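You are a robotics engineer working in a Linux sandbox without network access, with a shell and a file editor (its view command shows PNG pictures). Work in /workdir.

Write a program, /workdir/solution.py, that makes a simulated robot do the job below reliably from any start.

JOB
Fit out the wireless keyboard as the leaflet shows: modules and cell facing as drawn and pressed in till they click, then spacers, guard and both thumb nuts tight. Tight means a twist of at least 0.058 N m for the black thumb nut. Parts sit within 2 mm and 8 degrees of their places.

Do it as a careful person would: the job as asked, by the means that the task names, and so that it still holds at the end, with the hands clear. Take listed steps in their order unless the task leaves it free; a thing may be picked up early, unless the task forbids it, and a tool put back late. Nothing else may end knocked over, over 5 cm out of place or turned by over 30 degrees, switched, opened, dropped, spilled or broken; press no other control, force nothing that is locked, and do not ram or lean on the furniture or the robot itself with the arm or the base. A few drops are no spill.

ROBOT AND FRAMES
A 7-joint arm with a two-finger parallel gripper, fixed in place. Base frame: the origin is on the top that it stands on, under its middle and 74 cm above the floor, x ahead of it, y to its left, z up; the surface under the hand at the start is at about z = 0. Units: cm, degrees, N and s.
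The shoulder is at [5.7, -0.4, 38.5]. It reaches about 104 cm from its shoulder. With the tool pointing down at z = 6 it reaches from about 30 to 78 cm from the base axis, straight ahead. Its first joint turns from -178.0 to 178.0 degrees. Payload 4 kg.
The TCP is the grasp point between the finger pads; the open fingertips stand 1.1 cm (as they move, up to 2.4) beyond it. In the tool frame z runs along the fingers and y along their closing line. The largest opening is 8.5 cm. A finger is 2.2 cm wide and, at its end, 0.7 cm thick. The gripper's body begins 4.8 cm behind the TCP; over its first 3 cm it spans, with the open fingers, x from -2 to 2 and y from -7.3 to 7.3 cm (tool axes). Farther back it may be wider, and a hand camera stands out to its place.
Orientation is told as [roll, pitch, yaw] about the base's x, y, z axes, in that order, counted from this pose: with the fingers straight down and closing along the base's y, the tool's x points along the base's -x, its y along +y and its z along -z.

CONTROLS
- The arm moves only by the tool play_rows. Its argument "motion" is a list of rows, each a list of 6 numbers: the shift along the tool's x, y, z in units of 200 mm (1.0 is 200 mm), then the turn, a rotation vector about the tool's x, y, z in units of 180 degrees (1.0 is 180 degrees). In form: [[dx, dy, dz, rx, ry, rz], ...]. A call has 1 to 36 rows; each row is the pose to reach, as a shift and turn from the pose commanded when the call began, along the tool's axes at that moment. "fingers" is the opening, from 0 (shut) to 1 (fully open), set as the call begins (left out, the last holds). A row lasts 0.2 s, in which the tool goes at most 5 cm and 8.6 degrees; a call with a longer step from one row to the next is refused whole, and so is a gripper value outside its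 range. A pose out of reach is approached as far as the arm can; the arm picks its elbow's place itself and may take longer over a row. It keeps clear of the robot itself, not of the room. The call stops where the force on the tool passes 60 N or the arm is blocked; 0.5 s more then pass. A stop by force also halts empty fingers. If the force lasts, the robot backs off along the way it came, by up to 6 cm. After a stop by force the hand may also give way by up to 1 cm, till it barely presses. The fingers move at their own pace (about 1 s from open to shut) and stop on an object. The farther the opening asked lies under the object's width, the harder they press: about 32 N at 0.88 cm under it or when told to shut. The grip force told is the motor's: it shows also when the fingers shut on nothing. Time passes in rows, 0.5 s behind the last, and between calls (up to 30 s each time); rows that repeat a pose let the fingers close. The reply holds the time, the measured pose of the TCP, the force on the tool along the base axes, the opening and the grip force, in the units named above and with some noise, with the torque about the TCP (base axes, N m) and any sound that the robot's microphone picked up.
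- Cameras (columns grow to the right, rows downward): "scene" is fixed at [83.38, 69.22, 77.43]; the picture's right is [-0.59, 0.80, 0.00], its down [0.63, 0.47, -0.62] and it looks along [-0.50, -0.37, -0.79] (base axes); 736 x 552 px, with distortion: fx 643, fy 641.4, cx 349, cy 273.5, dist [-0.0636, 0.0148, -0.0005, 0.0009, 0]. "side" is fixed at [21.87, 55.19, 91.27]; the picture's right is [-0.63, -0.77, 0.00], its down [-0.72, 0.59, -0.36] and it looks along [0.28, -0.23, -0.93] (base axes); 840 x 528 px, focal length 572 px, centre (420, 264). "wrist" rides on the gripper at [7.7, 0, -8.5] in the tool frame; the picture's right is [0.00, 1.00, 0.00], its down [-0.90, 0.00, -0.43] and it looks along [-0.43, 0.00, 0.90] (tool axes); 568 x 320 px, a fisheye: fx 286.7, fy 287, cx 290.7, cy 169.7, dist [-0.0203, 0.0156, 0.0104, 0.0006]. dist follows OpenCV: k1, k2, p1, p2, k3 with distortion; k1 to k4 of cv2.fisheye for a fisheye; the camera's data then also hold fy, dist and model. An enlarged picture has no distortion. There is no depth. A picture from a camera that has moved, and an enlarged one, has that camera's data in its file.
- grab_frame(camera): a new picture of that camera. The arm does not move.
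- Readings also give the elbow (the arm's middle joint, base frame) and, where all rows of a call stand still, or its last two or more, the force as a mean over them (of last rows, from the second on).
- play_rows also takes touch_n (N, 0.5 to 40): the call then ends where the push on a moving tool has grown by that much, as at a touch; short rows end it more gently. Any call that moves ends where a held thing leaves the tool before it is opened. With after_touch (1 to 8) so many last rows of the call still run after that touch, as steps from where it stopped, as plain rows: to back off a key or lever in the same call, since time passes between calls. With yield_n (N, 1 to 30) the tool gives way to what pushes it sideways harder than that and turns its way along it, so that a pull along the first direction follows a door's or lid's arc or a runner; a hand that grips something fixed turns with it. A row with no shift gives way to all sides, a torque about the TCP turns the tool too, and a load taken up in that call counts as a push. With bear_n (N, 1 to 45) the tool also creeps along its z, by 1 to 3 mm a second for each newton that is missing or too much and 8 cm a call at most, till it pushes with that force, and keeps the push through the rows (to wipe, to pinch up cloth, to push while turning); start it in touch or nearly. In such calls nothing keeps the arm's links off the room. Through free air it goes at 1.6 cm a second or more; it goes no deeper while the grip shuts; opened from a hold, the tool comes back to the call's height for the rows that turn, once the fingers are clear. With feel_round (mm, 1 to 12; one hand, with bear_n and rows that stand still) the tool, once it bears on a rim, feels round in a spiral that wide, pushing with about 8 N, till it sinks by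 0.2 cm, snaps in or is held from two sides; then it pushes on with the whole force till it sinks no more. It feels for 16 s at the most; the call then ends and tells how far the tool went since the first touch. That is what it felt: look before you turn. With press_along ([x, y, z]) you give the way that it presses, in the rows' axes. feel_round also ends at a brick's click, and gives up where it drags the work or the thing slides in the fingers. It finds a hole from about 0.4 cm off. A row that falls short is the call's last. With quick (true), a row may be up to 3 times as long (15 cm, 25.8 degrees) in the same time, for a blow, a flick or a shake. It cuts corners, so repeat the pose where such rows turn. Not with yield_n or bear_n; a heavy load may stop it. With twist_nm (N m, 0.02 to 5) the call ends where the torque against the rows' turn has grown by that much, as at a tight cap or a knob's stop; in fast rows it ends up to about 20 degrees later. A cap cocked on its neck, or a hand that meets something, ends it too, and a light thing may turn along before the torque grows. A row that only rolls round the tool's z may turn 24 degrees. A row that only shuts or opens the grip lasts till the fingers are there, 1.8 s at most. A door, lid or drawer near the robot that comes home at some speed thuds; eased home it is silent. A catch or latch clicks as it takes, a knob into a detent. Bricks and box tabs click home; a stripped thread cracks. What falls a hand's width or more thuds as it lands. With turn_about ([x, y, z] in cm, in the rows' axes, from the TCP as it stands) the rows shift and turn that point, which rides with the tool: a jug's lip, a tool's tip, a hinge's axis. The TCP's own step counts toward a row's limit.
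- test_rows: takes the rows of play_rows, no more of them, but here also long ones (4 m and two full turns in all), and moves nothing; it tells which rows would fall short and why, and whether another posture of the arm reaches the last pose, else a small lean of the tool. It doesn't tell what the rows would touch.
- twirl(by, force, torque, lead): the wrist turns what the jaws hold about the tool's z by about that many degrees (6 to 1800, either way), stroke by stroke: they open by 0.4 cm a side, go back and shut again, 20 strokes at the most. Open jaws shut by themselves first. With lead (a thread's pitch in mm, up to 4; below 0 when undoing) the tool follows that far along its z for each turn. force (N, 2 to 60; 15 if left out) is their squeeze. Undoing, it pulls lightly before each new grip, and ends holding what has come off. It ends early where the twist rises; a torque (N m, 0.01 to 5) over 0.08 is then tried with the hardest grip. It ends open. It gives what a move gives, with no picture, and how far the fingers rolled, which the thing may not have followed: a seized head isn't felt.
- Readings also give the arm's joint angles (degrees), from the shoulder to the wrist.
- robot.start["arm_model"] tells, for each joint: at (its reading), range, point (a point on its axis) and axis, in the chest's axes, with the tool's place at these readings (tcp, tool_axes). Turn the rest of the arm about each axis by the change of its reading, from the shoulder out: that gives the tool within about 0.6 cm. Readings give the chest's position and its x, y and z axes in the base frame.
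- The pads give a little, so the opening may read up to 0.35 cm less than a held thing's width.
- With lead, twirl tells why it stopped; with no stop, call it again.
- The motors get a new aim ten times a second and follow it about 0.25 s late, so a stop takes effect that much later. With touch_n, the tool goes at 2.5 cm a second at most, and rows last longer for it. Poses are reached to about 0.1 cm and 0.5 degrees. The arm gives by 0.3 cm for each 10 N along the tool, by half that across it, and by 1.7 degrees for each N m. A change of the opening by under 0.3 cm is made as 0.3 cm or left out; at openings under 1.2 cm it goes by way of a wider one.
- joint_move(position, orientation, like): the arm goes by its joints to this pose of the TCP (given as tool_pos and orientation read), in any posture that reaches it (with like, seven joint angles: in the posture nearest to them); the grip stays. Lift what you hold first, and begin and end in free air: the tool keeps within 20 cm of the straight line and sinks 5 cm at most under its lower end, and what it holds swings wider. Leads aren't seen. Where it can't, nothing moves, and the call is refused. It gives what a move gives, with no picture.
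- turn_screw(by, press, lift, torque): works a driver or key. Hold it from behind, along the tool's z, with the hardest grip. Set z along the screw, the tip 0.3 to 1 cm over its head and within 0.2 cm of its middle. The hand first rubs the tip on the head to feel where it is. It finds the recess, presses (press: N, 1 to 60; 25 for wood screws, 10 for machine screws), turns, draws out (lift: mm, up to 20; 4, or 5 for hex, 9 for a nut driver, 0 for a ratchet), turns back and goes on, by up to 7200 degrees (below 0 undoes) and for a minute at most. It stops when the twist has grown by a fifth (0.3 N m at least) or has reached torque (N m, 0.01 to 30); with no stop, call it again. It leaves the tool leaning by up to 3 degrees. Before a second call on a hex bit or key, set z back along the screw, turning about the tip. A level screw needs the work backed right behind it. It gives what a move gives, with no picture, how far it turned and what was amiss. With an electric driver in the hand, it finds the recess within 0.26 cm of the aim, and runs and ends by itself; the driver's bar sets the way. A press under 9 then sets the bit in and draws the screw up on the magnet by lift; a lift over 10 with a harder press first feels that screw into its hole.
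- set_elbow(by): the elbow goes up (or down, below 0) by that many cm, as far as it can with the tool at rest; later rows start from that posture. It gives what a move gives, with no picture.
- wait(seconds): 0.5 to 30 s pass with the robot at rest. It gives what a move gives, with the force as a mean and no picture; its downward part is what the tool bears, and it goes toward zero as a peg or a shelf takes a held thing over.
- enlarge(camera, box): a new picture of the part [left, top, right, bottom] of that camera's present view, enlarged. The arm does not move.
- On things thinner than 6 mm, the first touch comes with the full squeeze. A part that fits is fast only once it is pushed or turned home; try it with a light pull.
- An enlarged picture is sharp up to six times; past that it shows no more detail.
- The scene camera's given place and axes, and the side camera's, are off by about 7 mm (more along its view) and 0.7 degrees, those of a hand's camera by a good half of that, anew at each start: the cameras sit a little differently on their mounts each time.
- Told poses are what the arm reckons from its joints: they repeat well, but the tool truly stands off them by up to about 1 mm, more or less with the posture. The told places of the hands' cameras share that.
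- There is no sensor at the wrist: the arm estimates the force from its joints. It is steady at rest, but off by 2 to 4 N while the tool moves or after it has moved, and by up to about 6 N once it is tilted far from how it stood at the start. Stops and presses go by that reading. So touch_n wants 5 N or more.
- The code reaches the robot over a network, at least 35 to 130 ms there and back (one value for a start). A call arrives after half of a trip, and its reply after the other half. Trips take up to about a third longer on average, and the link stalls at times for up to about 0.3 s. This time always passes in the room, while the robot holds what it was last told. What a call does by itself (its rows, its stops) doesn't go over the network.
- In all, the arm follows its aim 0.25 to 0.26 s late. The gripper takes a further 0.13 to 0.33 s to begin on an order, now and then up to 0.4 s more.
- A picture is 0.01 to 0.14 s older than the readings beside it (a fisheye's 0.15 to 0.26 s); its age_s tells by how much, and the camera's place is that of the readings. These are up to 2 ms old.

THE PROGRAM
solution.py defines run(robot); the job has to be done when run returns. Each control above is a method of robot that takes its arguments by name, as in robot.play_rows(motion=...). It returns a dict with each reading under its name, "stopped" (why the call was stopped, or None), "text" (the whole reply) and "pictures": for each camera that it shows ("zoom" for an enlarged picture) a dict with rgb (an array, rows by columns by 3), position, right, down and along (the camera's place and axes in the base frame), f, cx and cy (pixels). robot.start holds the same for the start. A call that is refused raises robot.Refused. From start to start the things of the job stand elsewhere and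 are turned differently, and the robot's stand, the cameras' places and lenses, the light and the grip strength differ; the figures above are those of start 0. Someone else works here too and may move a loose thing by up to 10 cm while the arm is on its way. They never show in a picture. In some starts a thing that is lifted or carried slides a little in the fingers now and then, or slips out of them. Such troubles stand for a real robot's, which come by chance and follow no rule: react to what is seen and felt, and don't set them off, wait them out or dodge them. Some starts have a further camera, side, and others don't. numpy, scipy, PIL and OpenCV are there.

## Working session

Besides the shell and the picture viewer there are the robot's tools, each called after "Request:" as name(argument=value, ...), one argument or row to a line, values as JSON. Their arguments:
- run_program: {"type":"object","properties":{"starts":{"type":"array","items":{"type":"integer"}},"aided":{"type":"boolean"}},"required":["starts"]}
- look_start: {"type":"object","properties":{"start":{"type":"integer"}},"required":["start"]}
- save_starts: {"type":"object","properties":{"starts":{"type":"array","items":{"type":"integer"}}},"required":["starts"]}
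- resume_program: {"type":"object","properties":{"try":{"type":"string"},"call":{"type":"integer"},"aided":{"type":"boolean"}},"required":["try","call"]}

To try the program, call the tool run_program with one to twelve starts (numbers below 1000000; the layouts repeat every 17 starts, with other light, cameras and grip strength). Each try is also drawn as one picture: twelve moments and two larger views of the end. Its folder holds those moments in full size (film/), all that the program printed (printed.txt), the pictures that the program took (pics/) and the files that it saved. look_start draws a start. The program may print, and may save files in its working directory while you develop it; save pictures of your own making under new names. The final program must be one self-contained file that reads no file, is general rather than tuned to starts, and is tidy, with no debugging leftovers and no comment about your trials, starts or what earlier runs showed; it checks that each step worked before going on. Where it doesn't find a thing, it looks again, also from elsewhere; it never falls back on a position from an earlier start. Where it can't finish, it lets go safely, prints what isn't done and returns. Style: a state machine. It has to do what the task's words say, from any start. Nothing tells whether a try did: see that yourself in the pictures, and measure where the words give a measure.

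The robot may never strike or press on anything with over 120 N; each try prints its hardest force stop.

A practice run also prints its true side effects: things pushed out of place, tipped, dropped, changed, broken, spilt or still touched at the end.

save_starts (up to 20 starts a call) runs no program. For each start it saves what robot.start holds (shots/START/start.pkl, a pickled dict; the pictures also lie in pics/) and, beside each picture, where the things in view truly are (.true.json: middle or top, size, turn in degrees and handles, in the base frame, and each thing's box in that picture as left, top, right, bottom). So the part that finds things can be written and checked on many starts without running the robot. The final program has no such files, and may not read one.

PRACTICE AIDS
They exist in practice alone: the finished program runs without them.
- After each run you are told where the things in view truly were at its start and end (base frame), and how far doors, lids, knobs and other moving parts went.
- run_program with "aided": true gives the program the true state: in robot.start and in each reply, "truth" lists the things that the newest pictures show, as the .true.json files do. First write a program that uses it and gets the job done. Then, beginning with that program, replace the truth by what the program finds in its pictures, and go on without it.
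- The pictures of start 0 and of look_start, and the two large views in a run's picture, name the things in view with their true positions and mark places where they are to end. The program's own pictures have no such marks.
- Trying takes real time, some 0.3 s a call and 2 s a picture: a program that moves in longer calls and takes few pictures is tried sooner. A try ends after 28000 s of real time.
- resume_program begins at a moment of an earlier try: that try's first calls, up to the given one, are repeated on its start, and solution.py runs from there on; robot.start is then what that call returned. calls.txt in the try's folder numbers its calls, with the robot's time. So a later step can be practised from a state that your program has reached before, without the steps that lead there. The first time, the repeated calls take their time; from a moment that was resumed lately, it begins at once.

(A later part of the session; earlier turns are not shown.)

```bash
cd /workdir && cat src/s2_vision.py
```

```text
# ---------------------------------------------------------------- pictures

class View:
    """An enlarged picture and the pose of the camera that took it."""

    def __init__(self, picture, correction, white=(1, 1, 1)):
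        axes = np.array([picture["right"], picture["down"], picture["along"]]).T
        self.told = pose(picture["position"], Rotation.from_matrix(axes).as_matrix())
        self.pose = self.told @ correction
        self.f, self.centre = picture["f"], np.array([picture["cx"], picture["cy"]])
        self.image = cv2.GaussianBlur(np.float32(picture["rgb"] / white), (0, 0), 0.8)
        self.size = np.array(self.image.shape[1::-1])
        self.masks = []

    @property
    def eye(self):
        return self.pose[:3, 3]

    def project(self, points):
        q = (points - self.eye) @ self.pose[:3, :3]
        return q[..., :2] / np.maximum(q[..., 2:], 1e-3) * self.f + self.centre

    def rays(self, pixels):
        flat = (pixels - self.centre) / self.f
        return unit(np.concatenate([flat, np.ones_like(flat[..., :1])], -1) @ self.pose[:3, :3].T)

    def holds(self, pixels, border=3):
        return ((pixels >= border) & (pixels < self.size - border)).all(-1)

    def scale(self, point):
        """Pixels for each cm at that point."""
        return self.f / ((point - self.eye) @ self.pose[:3, 2])

    def sample(self, pixels, blur=0.0):
        image = cv2.GaussianBlur(self.image, (0, 0), blur) if blur > 0.5 else self.image
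        pixels = pixels.astype(np.float32)
        return cv2.remap(image, pixels[..., 0], pixels[..., 1], cv2.INTER_LINEAR, borderMode=cv2.BORDER_REPLICATE)

    def edge_map(self, faint):
        """At each pixel a vector at twice the angle of the edge there, of length 1 for a clear one."""
        smooth = cv2.GaussianBlur(self.image, (0, 0), 1.1)
        dx, dy = (cv2.Sobel(smooth, -1, *order) / (smooth.mean(2, keepdims=True) + 40) for order in ((1, 0), (0, 1)))
        twofold = np.dstack([(dx * dx - dy * dy).sum(2), 2 * (dx * dy).sum(2)])
        return twofold / (norm(twofold)[..., None] + faint)

    def cast(self, shape, T, rays):
        return shape.cast(carry(inverse(T), self.eye), rays @ T[:3, :3])

    def hidden(self, rays, depth):
        """Which rays meet one of the things in front (masks) short of the given depth."""
        covered = np.zeros(len(rays), bool)
        for shape, T in self.masks:
            covered |= self.cast(shape, T, rays)[1] < depth
        return covered


def outline(shape, T, view, fine=True):
    """The edge points that the view shows, with their pixels and their normals in the picture."""
    index = shape.edges_seen(carry(inverse(T), view.eye), fine)
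    points = carry(T, shape.dots[index])
    pixels = view.project(points)
    normals = unit(view.project(points + 0.01 * shape.tangents[index] @ T[:3, :3].T) - pixels)[:, ::-1] * [-1, 1]
    keep = view.holds(pixels, 5)
    for side in (-4, 4):
        keep &= ~view.hidden(view.rays(pixels + side * normals), norm(points - view.eye))
    return points[keep], pixels[keep], normals[keep]


def edge_offsets(view, pixels, normals, reach):
    """Along each normal, the offset of the nearest clear edge and its contrast."""
    steps = np.arange(-np.ceil(reach) - 2, np.ceil(reach) + 3)
    line = pixels[:, None] + normals[:, None] * steps[:, None]
    across = (normals[:, ::-1] * [1, -1])[:, None]
    colour = sum(view.sample(line + w * across) for w in (-2, 0, 2)) / 3
    slope = norm(colour[:, 2:] - colour[:, :-2]) / ((colour[:, 2:] + colour[:, :-2]).mean(2) / 2 + 40)
    before, here, after = slope[:, :-2], slope[:, 1:-1], slope[:, 2:]
    steps = steps[2:-2]
    merit = np.minimum(here, 0.4) * ((here >= before) & (here > after)) * np.exp(-0.5 * (steps / (0.6 * reach)) ** 2)
    pick = np.arange(len(pixels)), merit.argmax(1)
    fine = 0.5 * (before - after)[pick] / ((before + after - 2 * here)[pick] - 1e-9)
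    return steps[pick[1]] + np.clip(fine, -0.5, 0.5), here[pick] * (merit[pick] > 0)


class Fit:
    """A pose laid on the edges in pictures. support is the share of the outline that the pictures bear out.

    doubt tells how far the pose may be from T: three shifts along the axes given, and three turns about them.
    """

    def __init__(self, shape, T, views, reaches, doubt=(1, 1, 1, 20, 20, 20), axes=np.eye(3)):
        play = [0.03 * view.scale(T[:3, 3]) if len(views) > 1 else 1e-3 for view in views for _ in "uv"]
        frame = block_diag(axes, axes, np.eye(len(play)))
        prior = frame / np.square(np.r_[doubt, play]) @ frame.T
        self.pose, self.support, self.certainty = T, 0.0, prior[:6, :6]
        self.slips = np.zeros((len(views), 2))
        for reach in reaches:
            J, offsets, contrast = (np.concatenate(column) for column in zip(*(
                self.equations(shape, view, k, reach) for k, view in enumerate(views))))
            if len(J) < 10:
                return
            clear = np.clip((contrast - 0.02) / 0.08, 0, 1)
            step, pull = np.zeros(len(prior)), prior @ np.r_[gap(self.pose, T), -self.slips.ravel()]
            for width in np.maximum(0.7, 0.6 * reach * 0.75 ** np.arange(6)):
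                weights = clear / (1 + ((offsets - J @ step) / width) ** 2) ** 2 / 4
                normal = J.T @ (J * weights[:, None]) + prior
                step = np.linalg.solve(normal, J.T @ (weights * offsets) + pull)
            self.pose, self.certainty = nudged(self.pose, step[:3], step[3:6]), normal[:6, :6]
            self.slips += step[6:].reshape(-1, 2)
            self.support = np.mean(clear * (np.abs(offsets - J @ step) < 1.2))

    def equations(self, shape, view, k, reach):
        points, pixels, normals = outline(shape, self.pose, view, reach < 6)
        if not len(points):
            return np.zeros((0, 6 + self.slips.size)), [], []
        shift = np.stack([((view.project(points + 1e-4 * e) - pixels) * normals).sum(1) for e in (X, Y, Z)], 1) / 1e-4
        spin = np.radians(np.cross(points - self.pose[:3, 3], shift))
        slip = np.kron(np.eye(len(self.slips))[k], normals)
        return (np.hstack([shift, spin, slip]), *edge_offsets(view, pixels + self.slips[k], normals, reach))


def pixel_grid(low, high, step):
    return np.dstack(np.meshgrid(np.arange(low[0], high[0], step), np.arange(low[1], high[1], step)))


def slide_onto(shape, T, view, reach, grain=0.15):
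    """Slides a drawing of the shape over the picture by up to reach; gives the pose and how alike they are there."""
    middle = carry(T, shape.corners.mean(0))
    step = max(2.0, grain * view.scale(middle))
    corners = view.project(carry(T, shape.corners))
    low, high = np.maximum(corners.min(0), 0), np.minimum(corners.max(0), view.size)
    if (high - low).min() < 8 * step:
        return T, 0.0
    grid = pixel_grid(low, high, step)
    rays = view.rays(grid.reshape(-1, 2))
    solid, depth = view.cast(shape, T, rays)
    drawing = np.float32([np.mean(COLOURS[paint]) for paint in shape.paints])[solid].reshape(grid.shape[:2])
    known = (np.isfinite(depth) & ~view.hidden(rays, depth)).reshape(grid.shape[:2]).astype(np.float32)
    margin = int(reach * view.scale(middle) / step) + 1
    seen = view.sample(pixel_grid(low - margin * step, high + margin * step, step), step / 2).mean(2)
    alike = np.nan_to_num(cv2.matchTemplate(seen, drawing, cv2.TM_CCOEFF_NORMED, mask=known), posinf=0, neginf=0)
    _, best, _, at = cv2.minMaxLoc(alike)
    ray = view.rays(view.project(middle) + (np.array(at) - margin) * step)
    return nudged(T, view.eye + ray * (middle - view.eye)[2] / ray[2] - middle), best


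def sweep(shape, T, views, shifts, spins, step):
    """Of the poses shifted and turned from T, those in which the shape's outline best meets the edges."""
    maps = [cv2.GaussianBlur(view.edge_map(0.1), (0, 0), 0.5 * step * view.scale(T[:3, 3])) for view in views]
    seen, found = [], []
    for view in views:
        index = shape.edges_seen(carry(inverse(T), view.eye), False)
        toward = carry(T, shape.dots[index]) - view.eye
        index = index[~view.hidden(unit(toward), norm(toward) - 0.05)]
        seen.append(index[np.linspace(0, len(index) - 1, min(len(index), 150)).astype(int)])
    for spin in spins if all(map(len, seen)) else ():
        turned, merit = nudged(T, spin=spin), 0
        for view, edges, index in zip(views, maps, seen):
            points = carry(turned, shape.dots[index])
            a, b = unit(view.project(points + 0.01 * shape.tangents[index] @ turned[:3, :3].T) - view.project(points)).T
            q = np.float32((points - view.eye) @ view.pose[:3, :3]) + np.float32(shifts @ view.pose[:3, :3])[:, None]
            met = cv2.remap(edges, q[..., :2] / q[..., 2:] * np.float32(view.f) + np.float32(view.centre), None, cv2.INTER_NEAREST)
            merit = merit + met.reshape(len(q), -1) @ np.float32(np.c_[b * b - a * a, -2 * a * b].ravel())
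        found.append((merit.max(), nudged(turned, shifts[merit.argmax()])))
    return [T for _, T in sorted(found, key=lambda entry: -entry[0])[:3]] or [T]


def sweep_level(shape, T, views, reach, turns, step=0.3):
    """A sweep over shifts on the level and turns about the vertical."""
    shifts = box(ladder(reach[0], step), ladder(reach[1], step), [0]) @ T[:3, :3].T
    return sweep(shape, T, views, shifts, np.outer(turns, Z), step)


def tint(colours):
    """Colours in terms that shade changes little: two ratios and a muted brightness."""
    logs = np.log(np.asarray(colours, np.float32) + 10)
    return np.stack([logs[..., 0] - logs[..., 1], logs[..., 2] - logs[..., 1], 0.15 * logs.mean(-1)], -1)


def likeness(tints, paint):
    """From 0 to 1, how well each tint goes with the range of the paint's shades."""
    least = np.full(tints.shape[:-1], np.inf, np.float32)
    shades = tint(SHADES[paint])
    for a, b in zip(shades, shades[1:]):
        share = np.clip((tints - a) @ (b - a) / ((b - a) @ (b - a)), 0, 1)
        least = np.minimum(least, norm(tints - a - share[..., None] * (b - a)))
    return 1 / (1 + (least / 0.1) ** 4)


def commonness(tints, examples):
    """From 0 to 1, how usual each tint is among the examples, or among their shadows."""
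    def cells(values):
        return tuple(np.clip((values - [-1, -1, 0.3]) / 0.025, 0, [79, 79, 23]).astype(int).reshape(-1, 3).T)

    counts = np.zeros((80, 80, 24))
    for darker, weight in enumerate((1, 0.6, 0.4, 0.2, 0.1, 0.04)):
        np.add.at(counts, cells(examples - [0, 0, 0.03 * darker]), weight / len(examples))
    return np.tanh(gaussian_filter(counts, (1.2, 1.2, 0.8))[cells(tints)] / 0.001).reshape(tints.shape[:-1])


class Pattern:
    """Spots on a shape's faces and dots on its long edges, with the directions from which each one shows."""

    def __init__(self, shape, marks):
        self.marks, self.bulk = np.array(marks), shape.bulk
        dice = np.random.default_rng(0)
        hulls = [ConvexHull(points) for points in shape.solids]
        triangles = np.vstack([hull.points[hull.simplices] for hull in hulls])
        areas = norm(np.cross(triangles[:, 1] - triangles[:, 0], triangles[:, 2] - triangles[:, 0])) / 2
        pick = np.searchsorted(np.cumsum(areas), (np.arange(500) + 0.5) / 500 * areas.sum())
        spots = (triangles[pick] * dice.dirichlet((1, 1, 1), 500)[..., None]).sum(1)
        normals = np.vstack([hull.equations[:, :3] for hull in hulls])[pick] * areas.sum() / 500
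        paints = np.repeat(shape.paints, [len(hull.simplices) for hull in hulls])[pick]
        self.directions = unit(dice.normal(size=(400, 3)))
        exposed = np.array([shape.cast(eye, unit(spots - eye))[1] > norm(spots - eye) - 0.001 for eye in 19 * self.directions])
        keep = exposed.any(0)
        self.spots, self.normals, self.exposed = np.float32(spots[keep]), np.float32(normals[keep]), exposed[:, keep]
        self.paints, self.layers = np.unique(paints[keep], return_inverse=True)
        seen = [shape.edges_seen(eye, False) for eye in 19 * self.directions]
        picks = np.array([index[np.linspace(0, len(index) - 1, 100).astype(int)] for index in seen])
        self.dots, self.tangents = np.float32(shape.dots[picks]), np.float32(shape.tangents[picks])
        self.length = np.array([len(index) for index in seen]) * 0.1


class Match:
    """Rates many poses of a pattern at once by the colours and the edges in one view."""
    STEP = 4

    def __init__(self, pattern, view, centre, radius):
        self.pattern, self.view, self.scale = pattern, view, view.scale(centre) / self.STEP
        grid = pixel_grid((0, 0), view.size, self.STEP)
        tints = tint(view.sample(grid, 1.5))
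        shown = ~view.hidden(view.rays(grid.reshape(-1, 2)), norm(centre - view.eye) + 0.5).reshape(grid.shape[:2])
        around = shown & (norm(grid - view.project(centre)) > radius * view.scale(centre))
        usual = 0.25 if "glass" in pattern.paints else commonness(tints, tints[around if around.sum() > 500 else shown])
        maps = [np.clip(np.log((likeness(tints, paint) + 0.02) / (usual + 0.02)) / 3, -1, 1) for paint in pattern.paints]
        maps += list(cv2.resize(view.edge_map(0.3), grid.shape[1::-1], interpolation=cv2.INTER_AREA).transpose(2, 0, 1))
        self.sharp = np.float32(maps) * shown

    def blur(self, width):
        self.maps = gaussian_filter(self.sharp, (0, width * self.scale, width * self.scale))
        self.maps[-2:] *= np.hypot(1, 1.6 * width * self.scale)
        self.maps[:, [0, -1]] = self.maps[:, :, [0, -1]] = 0

    def rate(self, R, t, slip=(0, 0)):
        pattern, view = self.pattern, self.view
        toward = np.float32((unit(view.eye - t)[:, None] @ R)[:, 0])
        side = (toward @ pattern.directions.T).argmax(1)
        axes, origin = np.float32(R.transpose(0, 2, 1) @ view.pose[:3, :3]), np.float32((t - view.eye) @ view.pose[:3, :3])[:, None]

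        def cells(q):
            return [np.clip((q[..., k] / np.maximum(q[..., 2], 1) * view.f + view.centre[k] + slip[k]) / self.STEP + 0.5, 0, size - 1).astype(np.int32)
                    for k, size in zip((1, 0), self.maps.shape[1:])]

        rows, columns = cells(pattern.spots @ axes + origin)
        colour = (np.maximum(toward @ pattern.normals.T, 0) * pattern.exposed[side] * self.maps[pattern.layers, rows, columns]).sum(1)
        rows, columns = cells(pattern.dots[side] @ axes + origin)
        a, b = np.moveaxis((pattern.tangents[side] @ axes)[..., :2], 2, 0)
        edge = (b * b - a * a) * self.maps[-2, rows, columns] - 2 * a * b * self.maps[-1, rows, columns]
        return colour + 0.25 * pattern.length[side] * (edge - 0.3 * (a * a + b * b)).mean(1)


def breed(matches, R, t, freedom, count):
    """Breeds the best from many guesses at a pose; gives the leading ones that differ from each other."""
    dice, marks, bulk = np.random.default_rng(0), matches[0].pattern.marks, matches[0].pattern.bulk
    stages = [(0.2, 200, 4), (0.1, 80, 5), (0.05, 30, 6), (0.025, 12, 6)] + [(0.025, 30, 8), (0.012, 20, 10)] * int(bulk > 2)
    for width, kept, rounds in stages:
        for match in matches:
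            match.blur(width * bulk)
        merit = sum(match.rate(R, t) for match in matches)
        leaders = distinct(marks @ R.transpose(0, 2, 1) + t[:, None], merit, kept)
        R, t, merit = R[leaders], t[leaders], merit[leaders]
        for _ in range(rounds):
            steps = width * dice.uniform(0.2, 1, (12 * len(R), 1)) * dice.normal(size=(12 * len(R), 6)) @ freedom
            young_R, young_t = Rotation.from_rotvec(steps[:, 3:]).as_matrix() @ np.tile(R, (12, 1, 1)), np.tile(t, (12, 1)) + bulk * steps[:, :3]
            young = sum(match.rate(young_R, young_t) for match in matches)
            best = young.reshape(12, -1).argmax(0) * len(R) + np.arange(len(R))
            better = young[best] > merit
            R[better], t[better], merit[better] = young_R[best[better]], young_t[best[better]], young[best[better]]
    return [pose(t[k], R[k]) for k in distinct(marks @ R.transpose(0, 2, 1) + t[:, None], merit, count)]


def distinct(marks, merit, count):
    order, leaders = np.argsort(-merit), []
    while len(order) and len(leaders) < count:
        leaders.append(order[0])
        order = order[norm(marks[order] - marks[order[0]]).max(1) > 0.3]
    return leaders


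@functools.lru_cache(None)
def pattern_of(kind):
    return Pattern(SHAPES[kind], MARKS[kind])


def best_fit(fits, matches):
    """Of (odds, fit) pairs the likeliest fit; its credit is how well both edges and colours bear it out."""
    for odds, fit in fits:
        merit = np.mean([match.rate(fit.pose[None, :3, :3], fit.pose[None, :3, 3], slip) for match, slip in zip(matches, fit.slips)])
        fit.credit = odds * fit.support * merit
    return max((fit for _, fit in fits), key=lambda fit: fit.credit)


def recognise(kind, views, spot, ground):
    """The fit of a part that lies about there: at rest on the ground or, less likely, leaning on something."""
    shape, dice, count = SHAPES[kind], np.random.default_rng(0), 10000
    matches = [Match(pattern_of(kind), view, spot, shape.radius + 1) for view in views]
    R, t = Rotation.random(count, random_state=0).as_matrix(), spot + dice.normal(size=(count, 3)) * [0.55, 0.55, 0.35] * shape.bulk
    fits = [(0.88, Fit(shape, T, views, (12, 8, 6, 4, 3, 2))) for T in breed(matches, R, t, np.eye(6), 3)]
    rest = (R[:, 2] @ shape.ups.T).argmax(1)
    R = Rotation.from_rotvec(dice.uniform(0, 2 * np.pi, (count, 1)) * Z).as_matrix() @ np.array([righting(up) for up in shape.ups])[rest]
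    t[:, 2], propped = ground + shape.heights[rest], kind == "guard"
    fits += [(1.0, Fit(shape, T, views, (10, 8, 6, 4, 3, 2), (1, 1, 0.03 + propped, 0.3, 0.3, 20)))
             for T in breed(matches, R, t, np.diag([1, 1, propped, 0, 0, 1]), 4)]
    return best_fit(fits, matches)


def follow(kind, view, T, hand):
    """The fit of a held part that should be at T, but may have slid or swung between the pads."""
    shape, axes, step = SHAPES[kind], hand[:3, :3], 2.5 / view.scale(T[:3, 3])
    sight, closing, swing = unit(T[:3, 3] - view.eye), axes[:, 1], np.clip(115 * step / shape.radius, 1.5, 3.5)
    doubt = (0.3, 0.03, 0.03, 0.1, 1.5, 0.2) if kind == "guard" else (0.15, 0.1, 0.06, 1, 2, 2)

    def best(starts, shifts, swings):
        guesses = [guess for start in starts for guess in sweep(shape, start, [view], shifts, np.outer(swings, closing), step)]
        return max((Fit(shape, guess, [view], (5, 4, 3, 2), doubt, axes) for guess in guesses), key=lambda fit: fit.support)

    spun = [T @ pose(R=turn(Z * spin)) for spin in (range(0, 60, 10) if kind == "spacer" else (0,))]
    stayed = best(spun, box(ladder(0.14, step), ladder(0.1, step), [0]) @ axes.T, ladder(swing, swing))
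    slides = box(ladder(0.8, step), ladder(0.1, step), ladder(0.6, 0.15)) @ np.array([np.cross(closing, sight), closing, sight])
    slid = best([stayed.pose if stayed.support > 0.5 else T], slides, ladder(12 * swing, swing))
    return slid if slid.support > 1.15 * stayed.support + 0.02 else stayed


def blobs(kind, views, room, middle, radius):
    """Spots that stand out in the part's colours where no known thing has them, the strongest first."""
    grid = pixel_grid(middle[:2] - radius, middle[:2] + radius, 0.25)
    points = np.dstack([grid, room.floor(grid.reshape(-1, 2), ("board", "keyboard", "guard")).reshape(grid.shape[:2]) + 0.7])
    strength, shown = 0, 0
    for view in views:
        pixels = view.project(points)
        rays, tints = view.rays(pixels.reshape(-1, 2)), tint(view.sample(pixels, 0.08 * view.scale(middle)))
        known = room.paints_met(view.eye, rays).reshape(grid.shape[:2])
        clear = view.holds(pixels) & ~view.hidden(rays, np.inf).reshape(known.shape) & (known != "paper")
        marks = 0
        for paint, weight in TELLTALES[kind].items():
            like = likeness(tints, paint)
            like -= cv2.morphologyEx(cv2.GaussianBlur(like, (0, 0), 1), cv2.MORPH_OPEN, np.ones((int(13 * SHAPES[kind].bulk),) * 2))
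            marks += weight * np.maximum(like, 0) * cv2.erode(np.uint8(clear & (known != paint)), np.ones((4, 4)))
        marks *= np.where(np.isin(known, ("", "mat")), 1, 0.4)
        strength, shown = strength + np.sqrt(gaussian_filter(marks, 1.6 * SHAPES[kind].radius + 0.5)), shown + clear
    strength = (strength / np.maximum(shown, 1.5)) ** 2
    peaks = (strength == cv2.dilate(strength, np.ones((9, 9)))) & (strength > 0.012)
    return sorted(zip(strength[peaks], points[peaks]), key=lambda peak: -peak[0])
```

```bash
cd /workdir && cat src/s3_arm.py src/s5_eyes.py
```

```text
# ---------------------------------------------------------------- the arm

HOME = np.diag([-1.0, 1.0, -1.0])
FULL_OPENING, EMPTY = 8.5, 0.25
PAD_WIDTH, PAD_THICKNESS, PAD_LENGTH = 2.2, 0.72, 3.75


def tip_depth(opening):
    """How far the fingertips stand beyond the TCP."""
    return np.sqrt(5.71 ** 2 - (opening / 2 - 0.53) ** 2) - 3.285


def finger_boxes(opening):
    """The pads, their backs and the links, as spans along the tool's axes."""
    tip, y = tip_depth(opening), opening / 2
    one = [(span(PAD_WIDTH / 2), (y, y + PAD_THICKNESS), (tip - PAD_LENGTH, tip)),
           (span(0.75), (y + PAD_THICKNESS, y + 1.35), (tip - PAD_LENGTH, tip - 0.55)),
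           (span(1.9), (y, y + 1.6), (tip - 7.0, tip - PAD_LENGTH)),
           (span(1.4), (y + 1.6, y + 3.4), (tip - 7.0, tip - PAD_LENGTH))]
    return one + [(x, (-b, -a), z) for x, (a, b), z in one]


HAND_BODY = np.vstack([skin(span(2.0), span(7.5), (-9.6, -4.7), 1.5), rod(3.9, np.arange(-27, -9, 2.0), 12),
                       skin((-5.5, -3.0), span(2.2), (-12.4, -8.2), 1.5), skin((6.3, 9.8), span(1.5), (-11.7, -8.1), 1.2),
                       skin((3.3, 7.8), span(5.0), (-17.2, -13.8), 2.0), rod(5.5, (-29, -32, -35), 12)])


@functools.lru_cache(None)
def finger_points(opening):
    return np.vstack([skin(*spans, 0.3 if k % 4 < 2 else 1.0) for k, spans in enumerate(finger_boxes(opening))])


class Kinematics:
    def __init__(self, start):
        model, chest = start["arm_model"], pose(start["chest position"], np.array(start["chest axes"]).T)
        self.at, (self.low, self.high) = np.array(model["at"]), np.array(model["range"]).T
        self.points, self.axes = carry(chest, model["point"]), unit(np.array(model["axis"]) @ chest[:3, :3].T)
        self.tool = chest @ pose(model["tcp"], np.array(model["tool_axes"]).T)
        self.wrist = carry(inverse(self.tool), self.points[5])
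        self.shoulder = self.points[1]
        self.upper, self.fore = norm(self.points[3] - self.points[1]), norm(self.points[5] - self.points[3])

    def forward(self, q):
        """The tool's pose, and a point on each joint's axis with its direction."""
        T, points, axes = np.eye(4), [], []
        for point, axis, change in zip(self.points, self.axes, q - self.at):
            points.append(T[:3, :3] @ point + T[:3, 3])
            axes.append(T[:3, :3] @ axis)
            R = turn(axis * change)
            T = T @ pose(point - R @ point, R)
        return T @ self.tool, np.array(points), np.array(axes)

    def stretch(self, T):
        """The share of the arm's length that this pose takes up."""
        return norm(carry(T, self.wrist) - self.shoulder) / (self.upper + self.fore)

    def postures(self, T, swings=(0, 20, -20, 45, -45)):
        """Joint angles for the pose, with the elbow up or swung aside by the third joint."""
        wrist = carry(T, self.wrist)
        out = wrist - self.shoulder
        cosine = (out @ out - self.upper ** 2 - self.fore ** 2) / (2 * self.upper * self.fore)
        if not -0.8 < cosine < 0.95:
            return
        bend = np.degrees(np.arccos(cosine))
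        lean = angle(out, Z) - heading([self.upper + self.fore * cosine, self.fore * np.sqrt(1 - cosine ** 2)])
        for swing in swings:
            q = np.array([heading(out), lean, swing, bend, 0, 0, 0])
            for _ in range(12):
                straight, points, axes = self.forward(q)
                if norm(wrist - points[5]) < 0.1:
                    break
                J = np.radians(np.cross(axes, points[5] - points))[[0, 1, 3]].T
                q[[0, 1, 3]] += np.clip(np.linalg.lstsq(J, wrist - points[5], rcond=None)[0], -25, 25)
            else:
                continue
            frame = np.array([np.cross(axes[5], axes[4]), axes[5], axes[4]])
            M = frame @ T[:3, :3] @ straight[:3, :3].T @ frame.T
            first, middle = heading(M[:2, 2]), angle(M[:, 2], Z)
            last = heading((turn(-Y * middle) @ turn(-Z * first) @ M)[:, 0])
            for ends in ([first, middle, last], [first + 180, -middle, last + 180]):
                angles = wrap(np.r_[q[:4], ends])
                if self.slack(angles) > 3:
                    yield angles

    def nearest(self, T, q):
        """The joint angles for the pose that lie nearest to q, or None."""
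        for _ in range(40):
            S, points, axes = self.forward(q)
            error = gap(S, T)
            if norm(error[:3]) < 0.1 and norm(error[3:]) < 0.3:
                return q
            J = np.hstack([np.radians(np.cross(axes, S[:3, 3] - points)), axes]).T
            freedom = np.clip(np.minimum(q - self.low, self.high - q) / 20, 0.05, 1) * J
            step = freedom.T @ np.linalg.solve(freedom @ J.T + 1e-3 * np.eye(6), error)
            q = np.clip(q + step * min(1, 8 / np.abs(step).max()), self.low + 1, self.high - 1)
        return None

    def slack(self, q):
        return np.minimum(q - self.low, self.high - q).min()

    def links(self, q):
        """The tool's pose, and points along the middle of the upper arm, the forearm and the wrist."""
        T, points, _ = self.forward(q)
        chain = points[[1, 3, 5, 6]]
        return T, np.vstack([np.linspace(a, b, 8) for a, b in zip(chain, chain[1:])])


class Arm:
    """The robot's controls in terms of poses, with its newest readings."""

    def __init__(self, robot):
        self.robot, self.clicks, self.still = robot, 0, True
        self.note(robot.start)

    def note(self, reply):
        self.reply = reply
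        self.pose = pose(reply["tool_pos"], Rotation.from_euler("xyz", reply["orientation"], degrees=True).as_matrix() @ HOME)
        self.joints, self.opening, self.stopped = np.array(reply["joint angles"]), reply["opening"], reply["stopped"]
        self.clicks += any(line.startswith("heard") and ("snap" in line or "click" in line) for line in reply["text"].split("\n"))

    def call(self, control, **arguments):
        try:
            self.note(getattr(self.robot, control)(**arguments))
        except self.robot.Refused as refusal:
            raise Refusal(f"{control} was refused: {refusal}")
        self.still = control == "wait"
        if "heard" in self.reply["text"]: print("   ", [l for l in self.reply["text"].split("\n") if "heard" in l])  #dbg

    def motion(self, poses):
        """The rows that lead through the poses; their turns count on past a half turn."""
        rows, spin = [], np.zeros(3)
        for T in poses:
            step = gap(np.eye(4), inverse(self.pose) @ T)
            spin = min((step[3:], step[3:] - 360 * unit(step[3:])), key=lambda option: norm(option - spin))
            rows.append(np.r_[step[:3] / 20, spin / 180].tolist())
        return rows

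    def reaches(self, poses):
        """Whether the arm could go through the poses from its present posture."""
        try:
            reply = self.robot.test_rows(motion=self.motion(poses))
            if reply.get("would fall short") or not hasattr(self, "shown"): self.shown = note("test", len(poses), reply["text"][:150])  #dbg
            return not reply.get("would fall short")
        except self.robot.Refused:
            return False

    def play(self, poses, **options):
        self.call("play_rows", motion=self.motion(poses), **options)

    def line(self, T, pace):
        """Poses on the straight way to T, at most pace apart."""
        step = gap(self.pose, T)
        count = int(np.clip(np.ceil(max(norm(step[:3]) / pace, norm(step[3:]) / 5)), 1, 35))
        return [nudged(self.pose, step[:3] * share, step[3:] * share) for share in np.arange(1, count + 1) / count] + [T]

    def trace(self, poses):
        for first in range(0, len(poses), 24):
            self.play(poses[first:first + 24])
            if self.stopped:
                raise Setback(self.stopped)
        if norm(gap(self.pose, poses[-1]) * [1, 1, 1, 0.2, 0.2, 0.2]) > 0.8:
            raise Setback("the hand did not arrive")

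    def glide(self, T, pace=1.0):
        self.trace(self.line(T, pace))

    def settle(self, T):
        """Small moves that take up what is left between the hand and the pose."""
        for _ in range(3):
            step = gap(self.pose, T)
            if norm(step[:3]) > 0.06 or norm(step[3:]) > 0.6:
                self.glide(T, 0.3)

    def feel(self, rise, pace, force=6.5):
        """Moves down, or up, and tells whether something was met on the way."""
        self.play(self.line(nudged(self.pose, Z * rise), pace), touch_n=force)
        return bool(self.stopped)

    def bear(self, force, **options):
        self.play([self.pose] * 4, bear_n=force, **options)

    def swing(self, T, q):
        """Goes to the pose by the joints; tells whether the robot took the order."""
        orientation = Rotation.from_matrix(T[:3, :3] @ HOME).as_euler("xyz", degrees=True)
        try:
            self.call("joint_move", position=T[:3, 3].tolist(), orientation=orientation.tolist(), like=q.tolist())
        except Refusal as refusal:  #dbg
            print("   ", str(refusal)[:300])  #dbg
            return False  #dbg
        except Refusal:
            return False
        if self.stopped or norm(gap(self.pose, T)[:3]) > 1:
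            raise Setback(self.stopped or "the hand did not arrive")
        return True

    def fingers(self, opening):
        self.play([self.pose] * 3, fingers=float(np.clip(opening / FULL_OPENING, 0, 1)))

    def rest(self):
        if not self.still:
            self.call("wait", seconds=0.5)

# ---------------------------------------------------------------- looking

class Eyes:
    """Aims the cameras, and learns how they truly sit on their mounts."""

    def __init__(self, arm, pilot, room):
        self.arm, self.pilot, self.room = arm, pilot, room
        self.lenses = arm.robot.start["pictures"]
        self.corrections = {camera: np.eye(4) for camera in self.lenses}
        self.white = np.ones(3)
        self.mount = inverse(arm.pose) @ View(self.lenses["wrist"], np.eye(4)).told

    def enlarge(self, camera, corners):
        try:
            picture = self.arm.robot.enlarge(camera=camera, box=[int(round(c)) for c in corners])["pictures"]["zoom"]
        except self.arm.robot.Refused as refusal:
            raise Setback(f"no picture: {refusal}")
        return View(picture, self.corrections[camera], self.white)

    def overview(self, camera="scene"):
        return self.enlarge(camera, (0, 0, *self.lenses[camera]["rgb"].shape[1::-1]))

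    def snap(self, point, radius):
        """A picture from the hand of what lies within radius of the point."""
        self.arm.rest()
        lens = self.lenses["wrist"]
        size = np.array(lens["rgb"].shape[1::-1])
        local = carry(inverse(self.arm.pose @ self.mount @ self.corrections["wrist"]), point)
        middle = unit(local[:2]) * np.radians(angle(local, Z)) * lens["f"] + [lens["cx"], lens["cy"]]
        half = np.clip(lens["f"] * np.arctan(radius / norm(local)), 47, size.min() / 2)
        middle = np.clip(middle, half, size - half)
        view = self.enlarge("wrist", np.r_[middle - half, middle + half])
        view.told = self.arm.pose @ self.mount
        view.pose = view.told @ self.corrections["wrist"]
        fingers = Shape([("black", box(*spans)) for spans in finger_boxes(self.arm.opening)], 10)
        view.masks = [(fingers, self.arm.pose)]
        return view

    def stance(self, point, R, distance, up=0.0, aside=0.0):
        """The hand's pose from which the point appears that many degrees off the picture's middle."""
        sight = self.mount[:3, :3] @ turn([up, aside, 0]) @ Z
        return pose(point - R @ (self.mount[:3, 3] + sight * distance), R)

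    def vantages(self, point, radius, distance, slope, unlike, apart):
        """The handiest poses, with their postures, that show the point from a side unlike that of the views given."""
        hand, options, best = self.pilot.hand(), [], []
        offsets = list(itertools.product((4, 15), (0, -18, 18))) if radius < 0.3 * distance else [(4, 0)]
        for azimuth, pitch, (up, aside) in itertools.product(range(0, 360, 20), (-15, 0, 15, 30, 50), offsets):
            T = self.stance(point, hand_axes(azimuth, pitch), distance, up, aside)
            back = carry(T, self.mount[:3, 3]) - point
            if slope[0] <= angle(back, Z) <= slope[1] and 0.38 < self.pilot.kinematics.stretch(T) < 0.98 \
                    and all(abs(wrap(heading(back) - heading(view.eye - point))) >= apart for view in unlike):
                step = gap(self.arm.pose, T)
                options.append((norm(step[3:]) + 2 * norm(step[:3]) + abs(pitch), T, point + back))
        for _, T, eye in sorted(options, key=lambda option: option[0]):
            if len(best) < 6 and self.room.in_sight(eye, point[None]) and self.room.clearance(carry(T, hand)) > 2:
                q = self.pilot.posture(T, self.arm.joints)
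                if q is not None:
                    best.append((np.abs(q - self.arm.joints).max() + abs(q[2]), T, q))
        return [option[1:] for option in sorted(best, key=lambda option: option[0])[::3]]

    def look(self, point, radius, distance=19.0, sides=2):
        """Pictures of what lies round the point from several sides, as far as the arm can get there."""
        views = []
        for slope, apart, farther in [((26, 46), 65, 1)] * sides + [((15, 55), 35, 1), ((10, 60), 25, 1.4)]:
            if len(views) < sides and any(self.pilot.gets_to(*place) for place in
                                          self.vantages(point, radius, distance * farther, slope, views, apart)):
                views.append(self.snap(point, radius))
        return views

    def find_board(self, camera):
        """The kit's rough pose, from the green of the board round the keyboard."""
        view, step = self.overview(camera), 0.5
        ground = pixel_grid((-30, -100), (125, 125), step)
        red, green, blue = np.moveaxis(view.image + 8, 2, 0)
        pixels = view.project(np.dstack([ground, np.full(ground.shape[:2], BOARD_TOP)])).astype(np.float32)
        greenness = np.where((green > 1.2 * red) & (green > 1.02 * blue), 1, -1).astype(np.float32)
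        seen = cv2.remap(greenness, pixels[..., 0], pixels[..., 1], cv2.INTER_LINEAR)
        patch, best = pixel_grid((-36, -36), (36.1, 36.1), step), (-np.inf, None)
        for yaw in range(0, 360, 2):
            x, y = np.moveaxis(patch @ turn(Z * yaw)[:2, :2], 2, 0)
            x = np.abs(x)
            expected = 2.0 * ((x < 29) & (np.abs(y) < 11.5)) - ((x < 32) & (np.abs(y) < 14.5))
            expected[(x < 11) & (y > -11.5) & (y < 2.8)] = -1
            expected[(x < 11) & (y > 5) & (y < 12)] = 0
            _, score, _, at = cv2.minMaxLoc(cv2.matchTemplate(seen, np.float32(expected / np.abs(expected).sum()), cv2.TM_CCORR))
            if score > best[0]:
                best = score, pose([*(ground[at[1], at[0]] + 36), 0], turn(Z * yaw))
        if best[0] < 0.45:
            raise Setback(f"the {camera} camera does not show the kit board")
        return best[1]

    def find_leaflet(self, kit):
        T = self.stance(carry(kit, [0, 19, 5]), hand_axes(heading(kit[:3, 0]) - 90, -22), 45)
        self.pilot.travel(T)
        views = [self.snap(carry(kit, [0, 19, 5]), 40)]
        fit = max((Fit(LEAFLET, guess, views, (6, 4, 3, 2), (1, 1, 0.02, 0.02, 0.02, 2))
                   for guess in sweep_level(LEAFLET, kit @ pose([0, 17, 0]), views, (15, 6), range(-15, 16))), key=lambda fit: fit.support)
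        if fit.support < 0.5:
            raise Setback("the leaflet was not made out")
        return fit.pose

    def calibrate(self, kit):
        """Views the keyboard from several sides; that gives both its pose and the hand camera's true mount."""
        yaw, sightings = heading(kit[:3, 0]), []
        stances = [(-90, 0, 30)] + [(azimuth, pitch, 21) for azimuth, pitch in
                                    ((-90, -22), (-30, 0), (30, 0), (90, 0), (150, 0), (180, -20), (-150, 0), (-90, 45))]
        while stances:
            middle = carry(kit, [0, ROW, DECK])
            poses = [self.stance(middle, hand_axes(yaw + azimuth, pitch), distance, 6) for azimuth, pitch, distance in stances]
            postures = [self.pilot.posture(T, self.arm.joints) for T in poses]
            k = int(np.argmin([np.inf if q is None else abs(q - self.arm.joints).max() for q in postures])) if sightings else 0
            stances.pop(k)
            if postures[k] is None or self.room.clearance(carry(poses[k], self.pilot.hand())) < 2:
                continue
            self.pilot.travel(poses[k], postures[k])
            view = self.snap(middle, 8.5 if sightings else 15)
            rough, alike = slide_onto(KEYBOARD, kit, view, 2 if sightings else 7)
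            fit = Fit(KEYBOARD, rough, [view], (10, 8, 6, 4, 3, 2), (1, 1, 1, 2, 2, 4))
            if alike > 0.4 and fit.support > 0.4:
                kit = kit if sightings else level(fit.pose, 0)
                sightings.append((view, fit))
        if len(sightings) < 5:
            raise Setback("the keyboard was not made out from enough sides")
        kit, views = self.solve_mount(sightings, kit), [view for view, _ in sightings]
        for reaches in ((10, 8, 6, 4, 3, 2), (5, 3, 2)):
            for view in views:
                view.pose = view.told @ self.corrections["wrist"]
            fits = [Fit(KEYBOARD, kit, [view], reaches, (0.3, 0.3, 0.3, 1, 1, 1)) for view in views]
            best = max(fit.support for fit in fits)
            kit = self.solve_mount([(view, fit) for view, fit in zip(views, fits) if fit.support > 0.85 * best], kit)
        deck = carry(kit, box(np.linspace(-8, 8, 33), (-3.9, -3.6, 1.6), [DECK]))
        colours = np.vstack([view.sample(view.project(deck)[None])[0] for view in views])
        self.white = self.white * np.median(colours / colours[:, 1:2], axis=0)
        return kit

    def solve_mount(self, sightings, kit):
        play = np.diag(np.square([0.03, 0.03, 0.03, 0.06, 0.06, 0.06]))
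        weights = [np.linalg.cholesky(np.linalg.inv(np.linalg.inv(fit.certainty) + play)).T for _, fit in sightings]

        def unpack(x):
            return pose(x[:3], turn(x[3:6])), nudged(kit, x[6:9], Z * x[9])

        def errors(x):
            correction, true_kit = unpack(x)
            return np.concatenate([W @ gap(view.told @ correction @ inverse(view.pose) @ fit.pose, true_kit)
                                   for W, (view, fit) in zip(weights, sightings)] + [x[:6] / 0.5, [unpack(x)[1][2, 3] / 0.1]])

        solved = least_squares(errors, np.zeros(10), loss="soft_l1")
        self.corrections["wrist"], kit = unpack(solved.x)
        return kit
```

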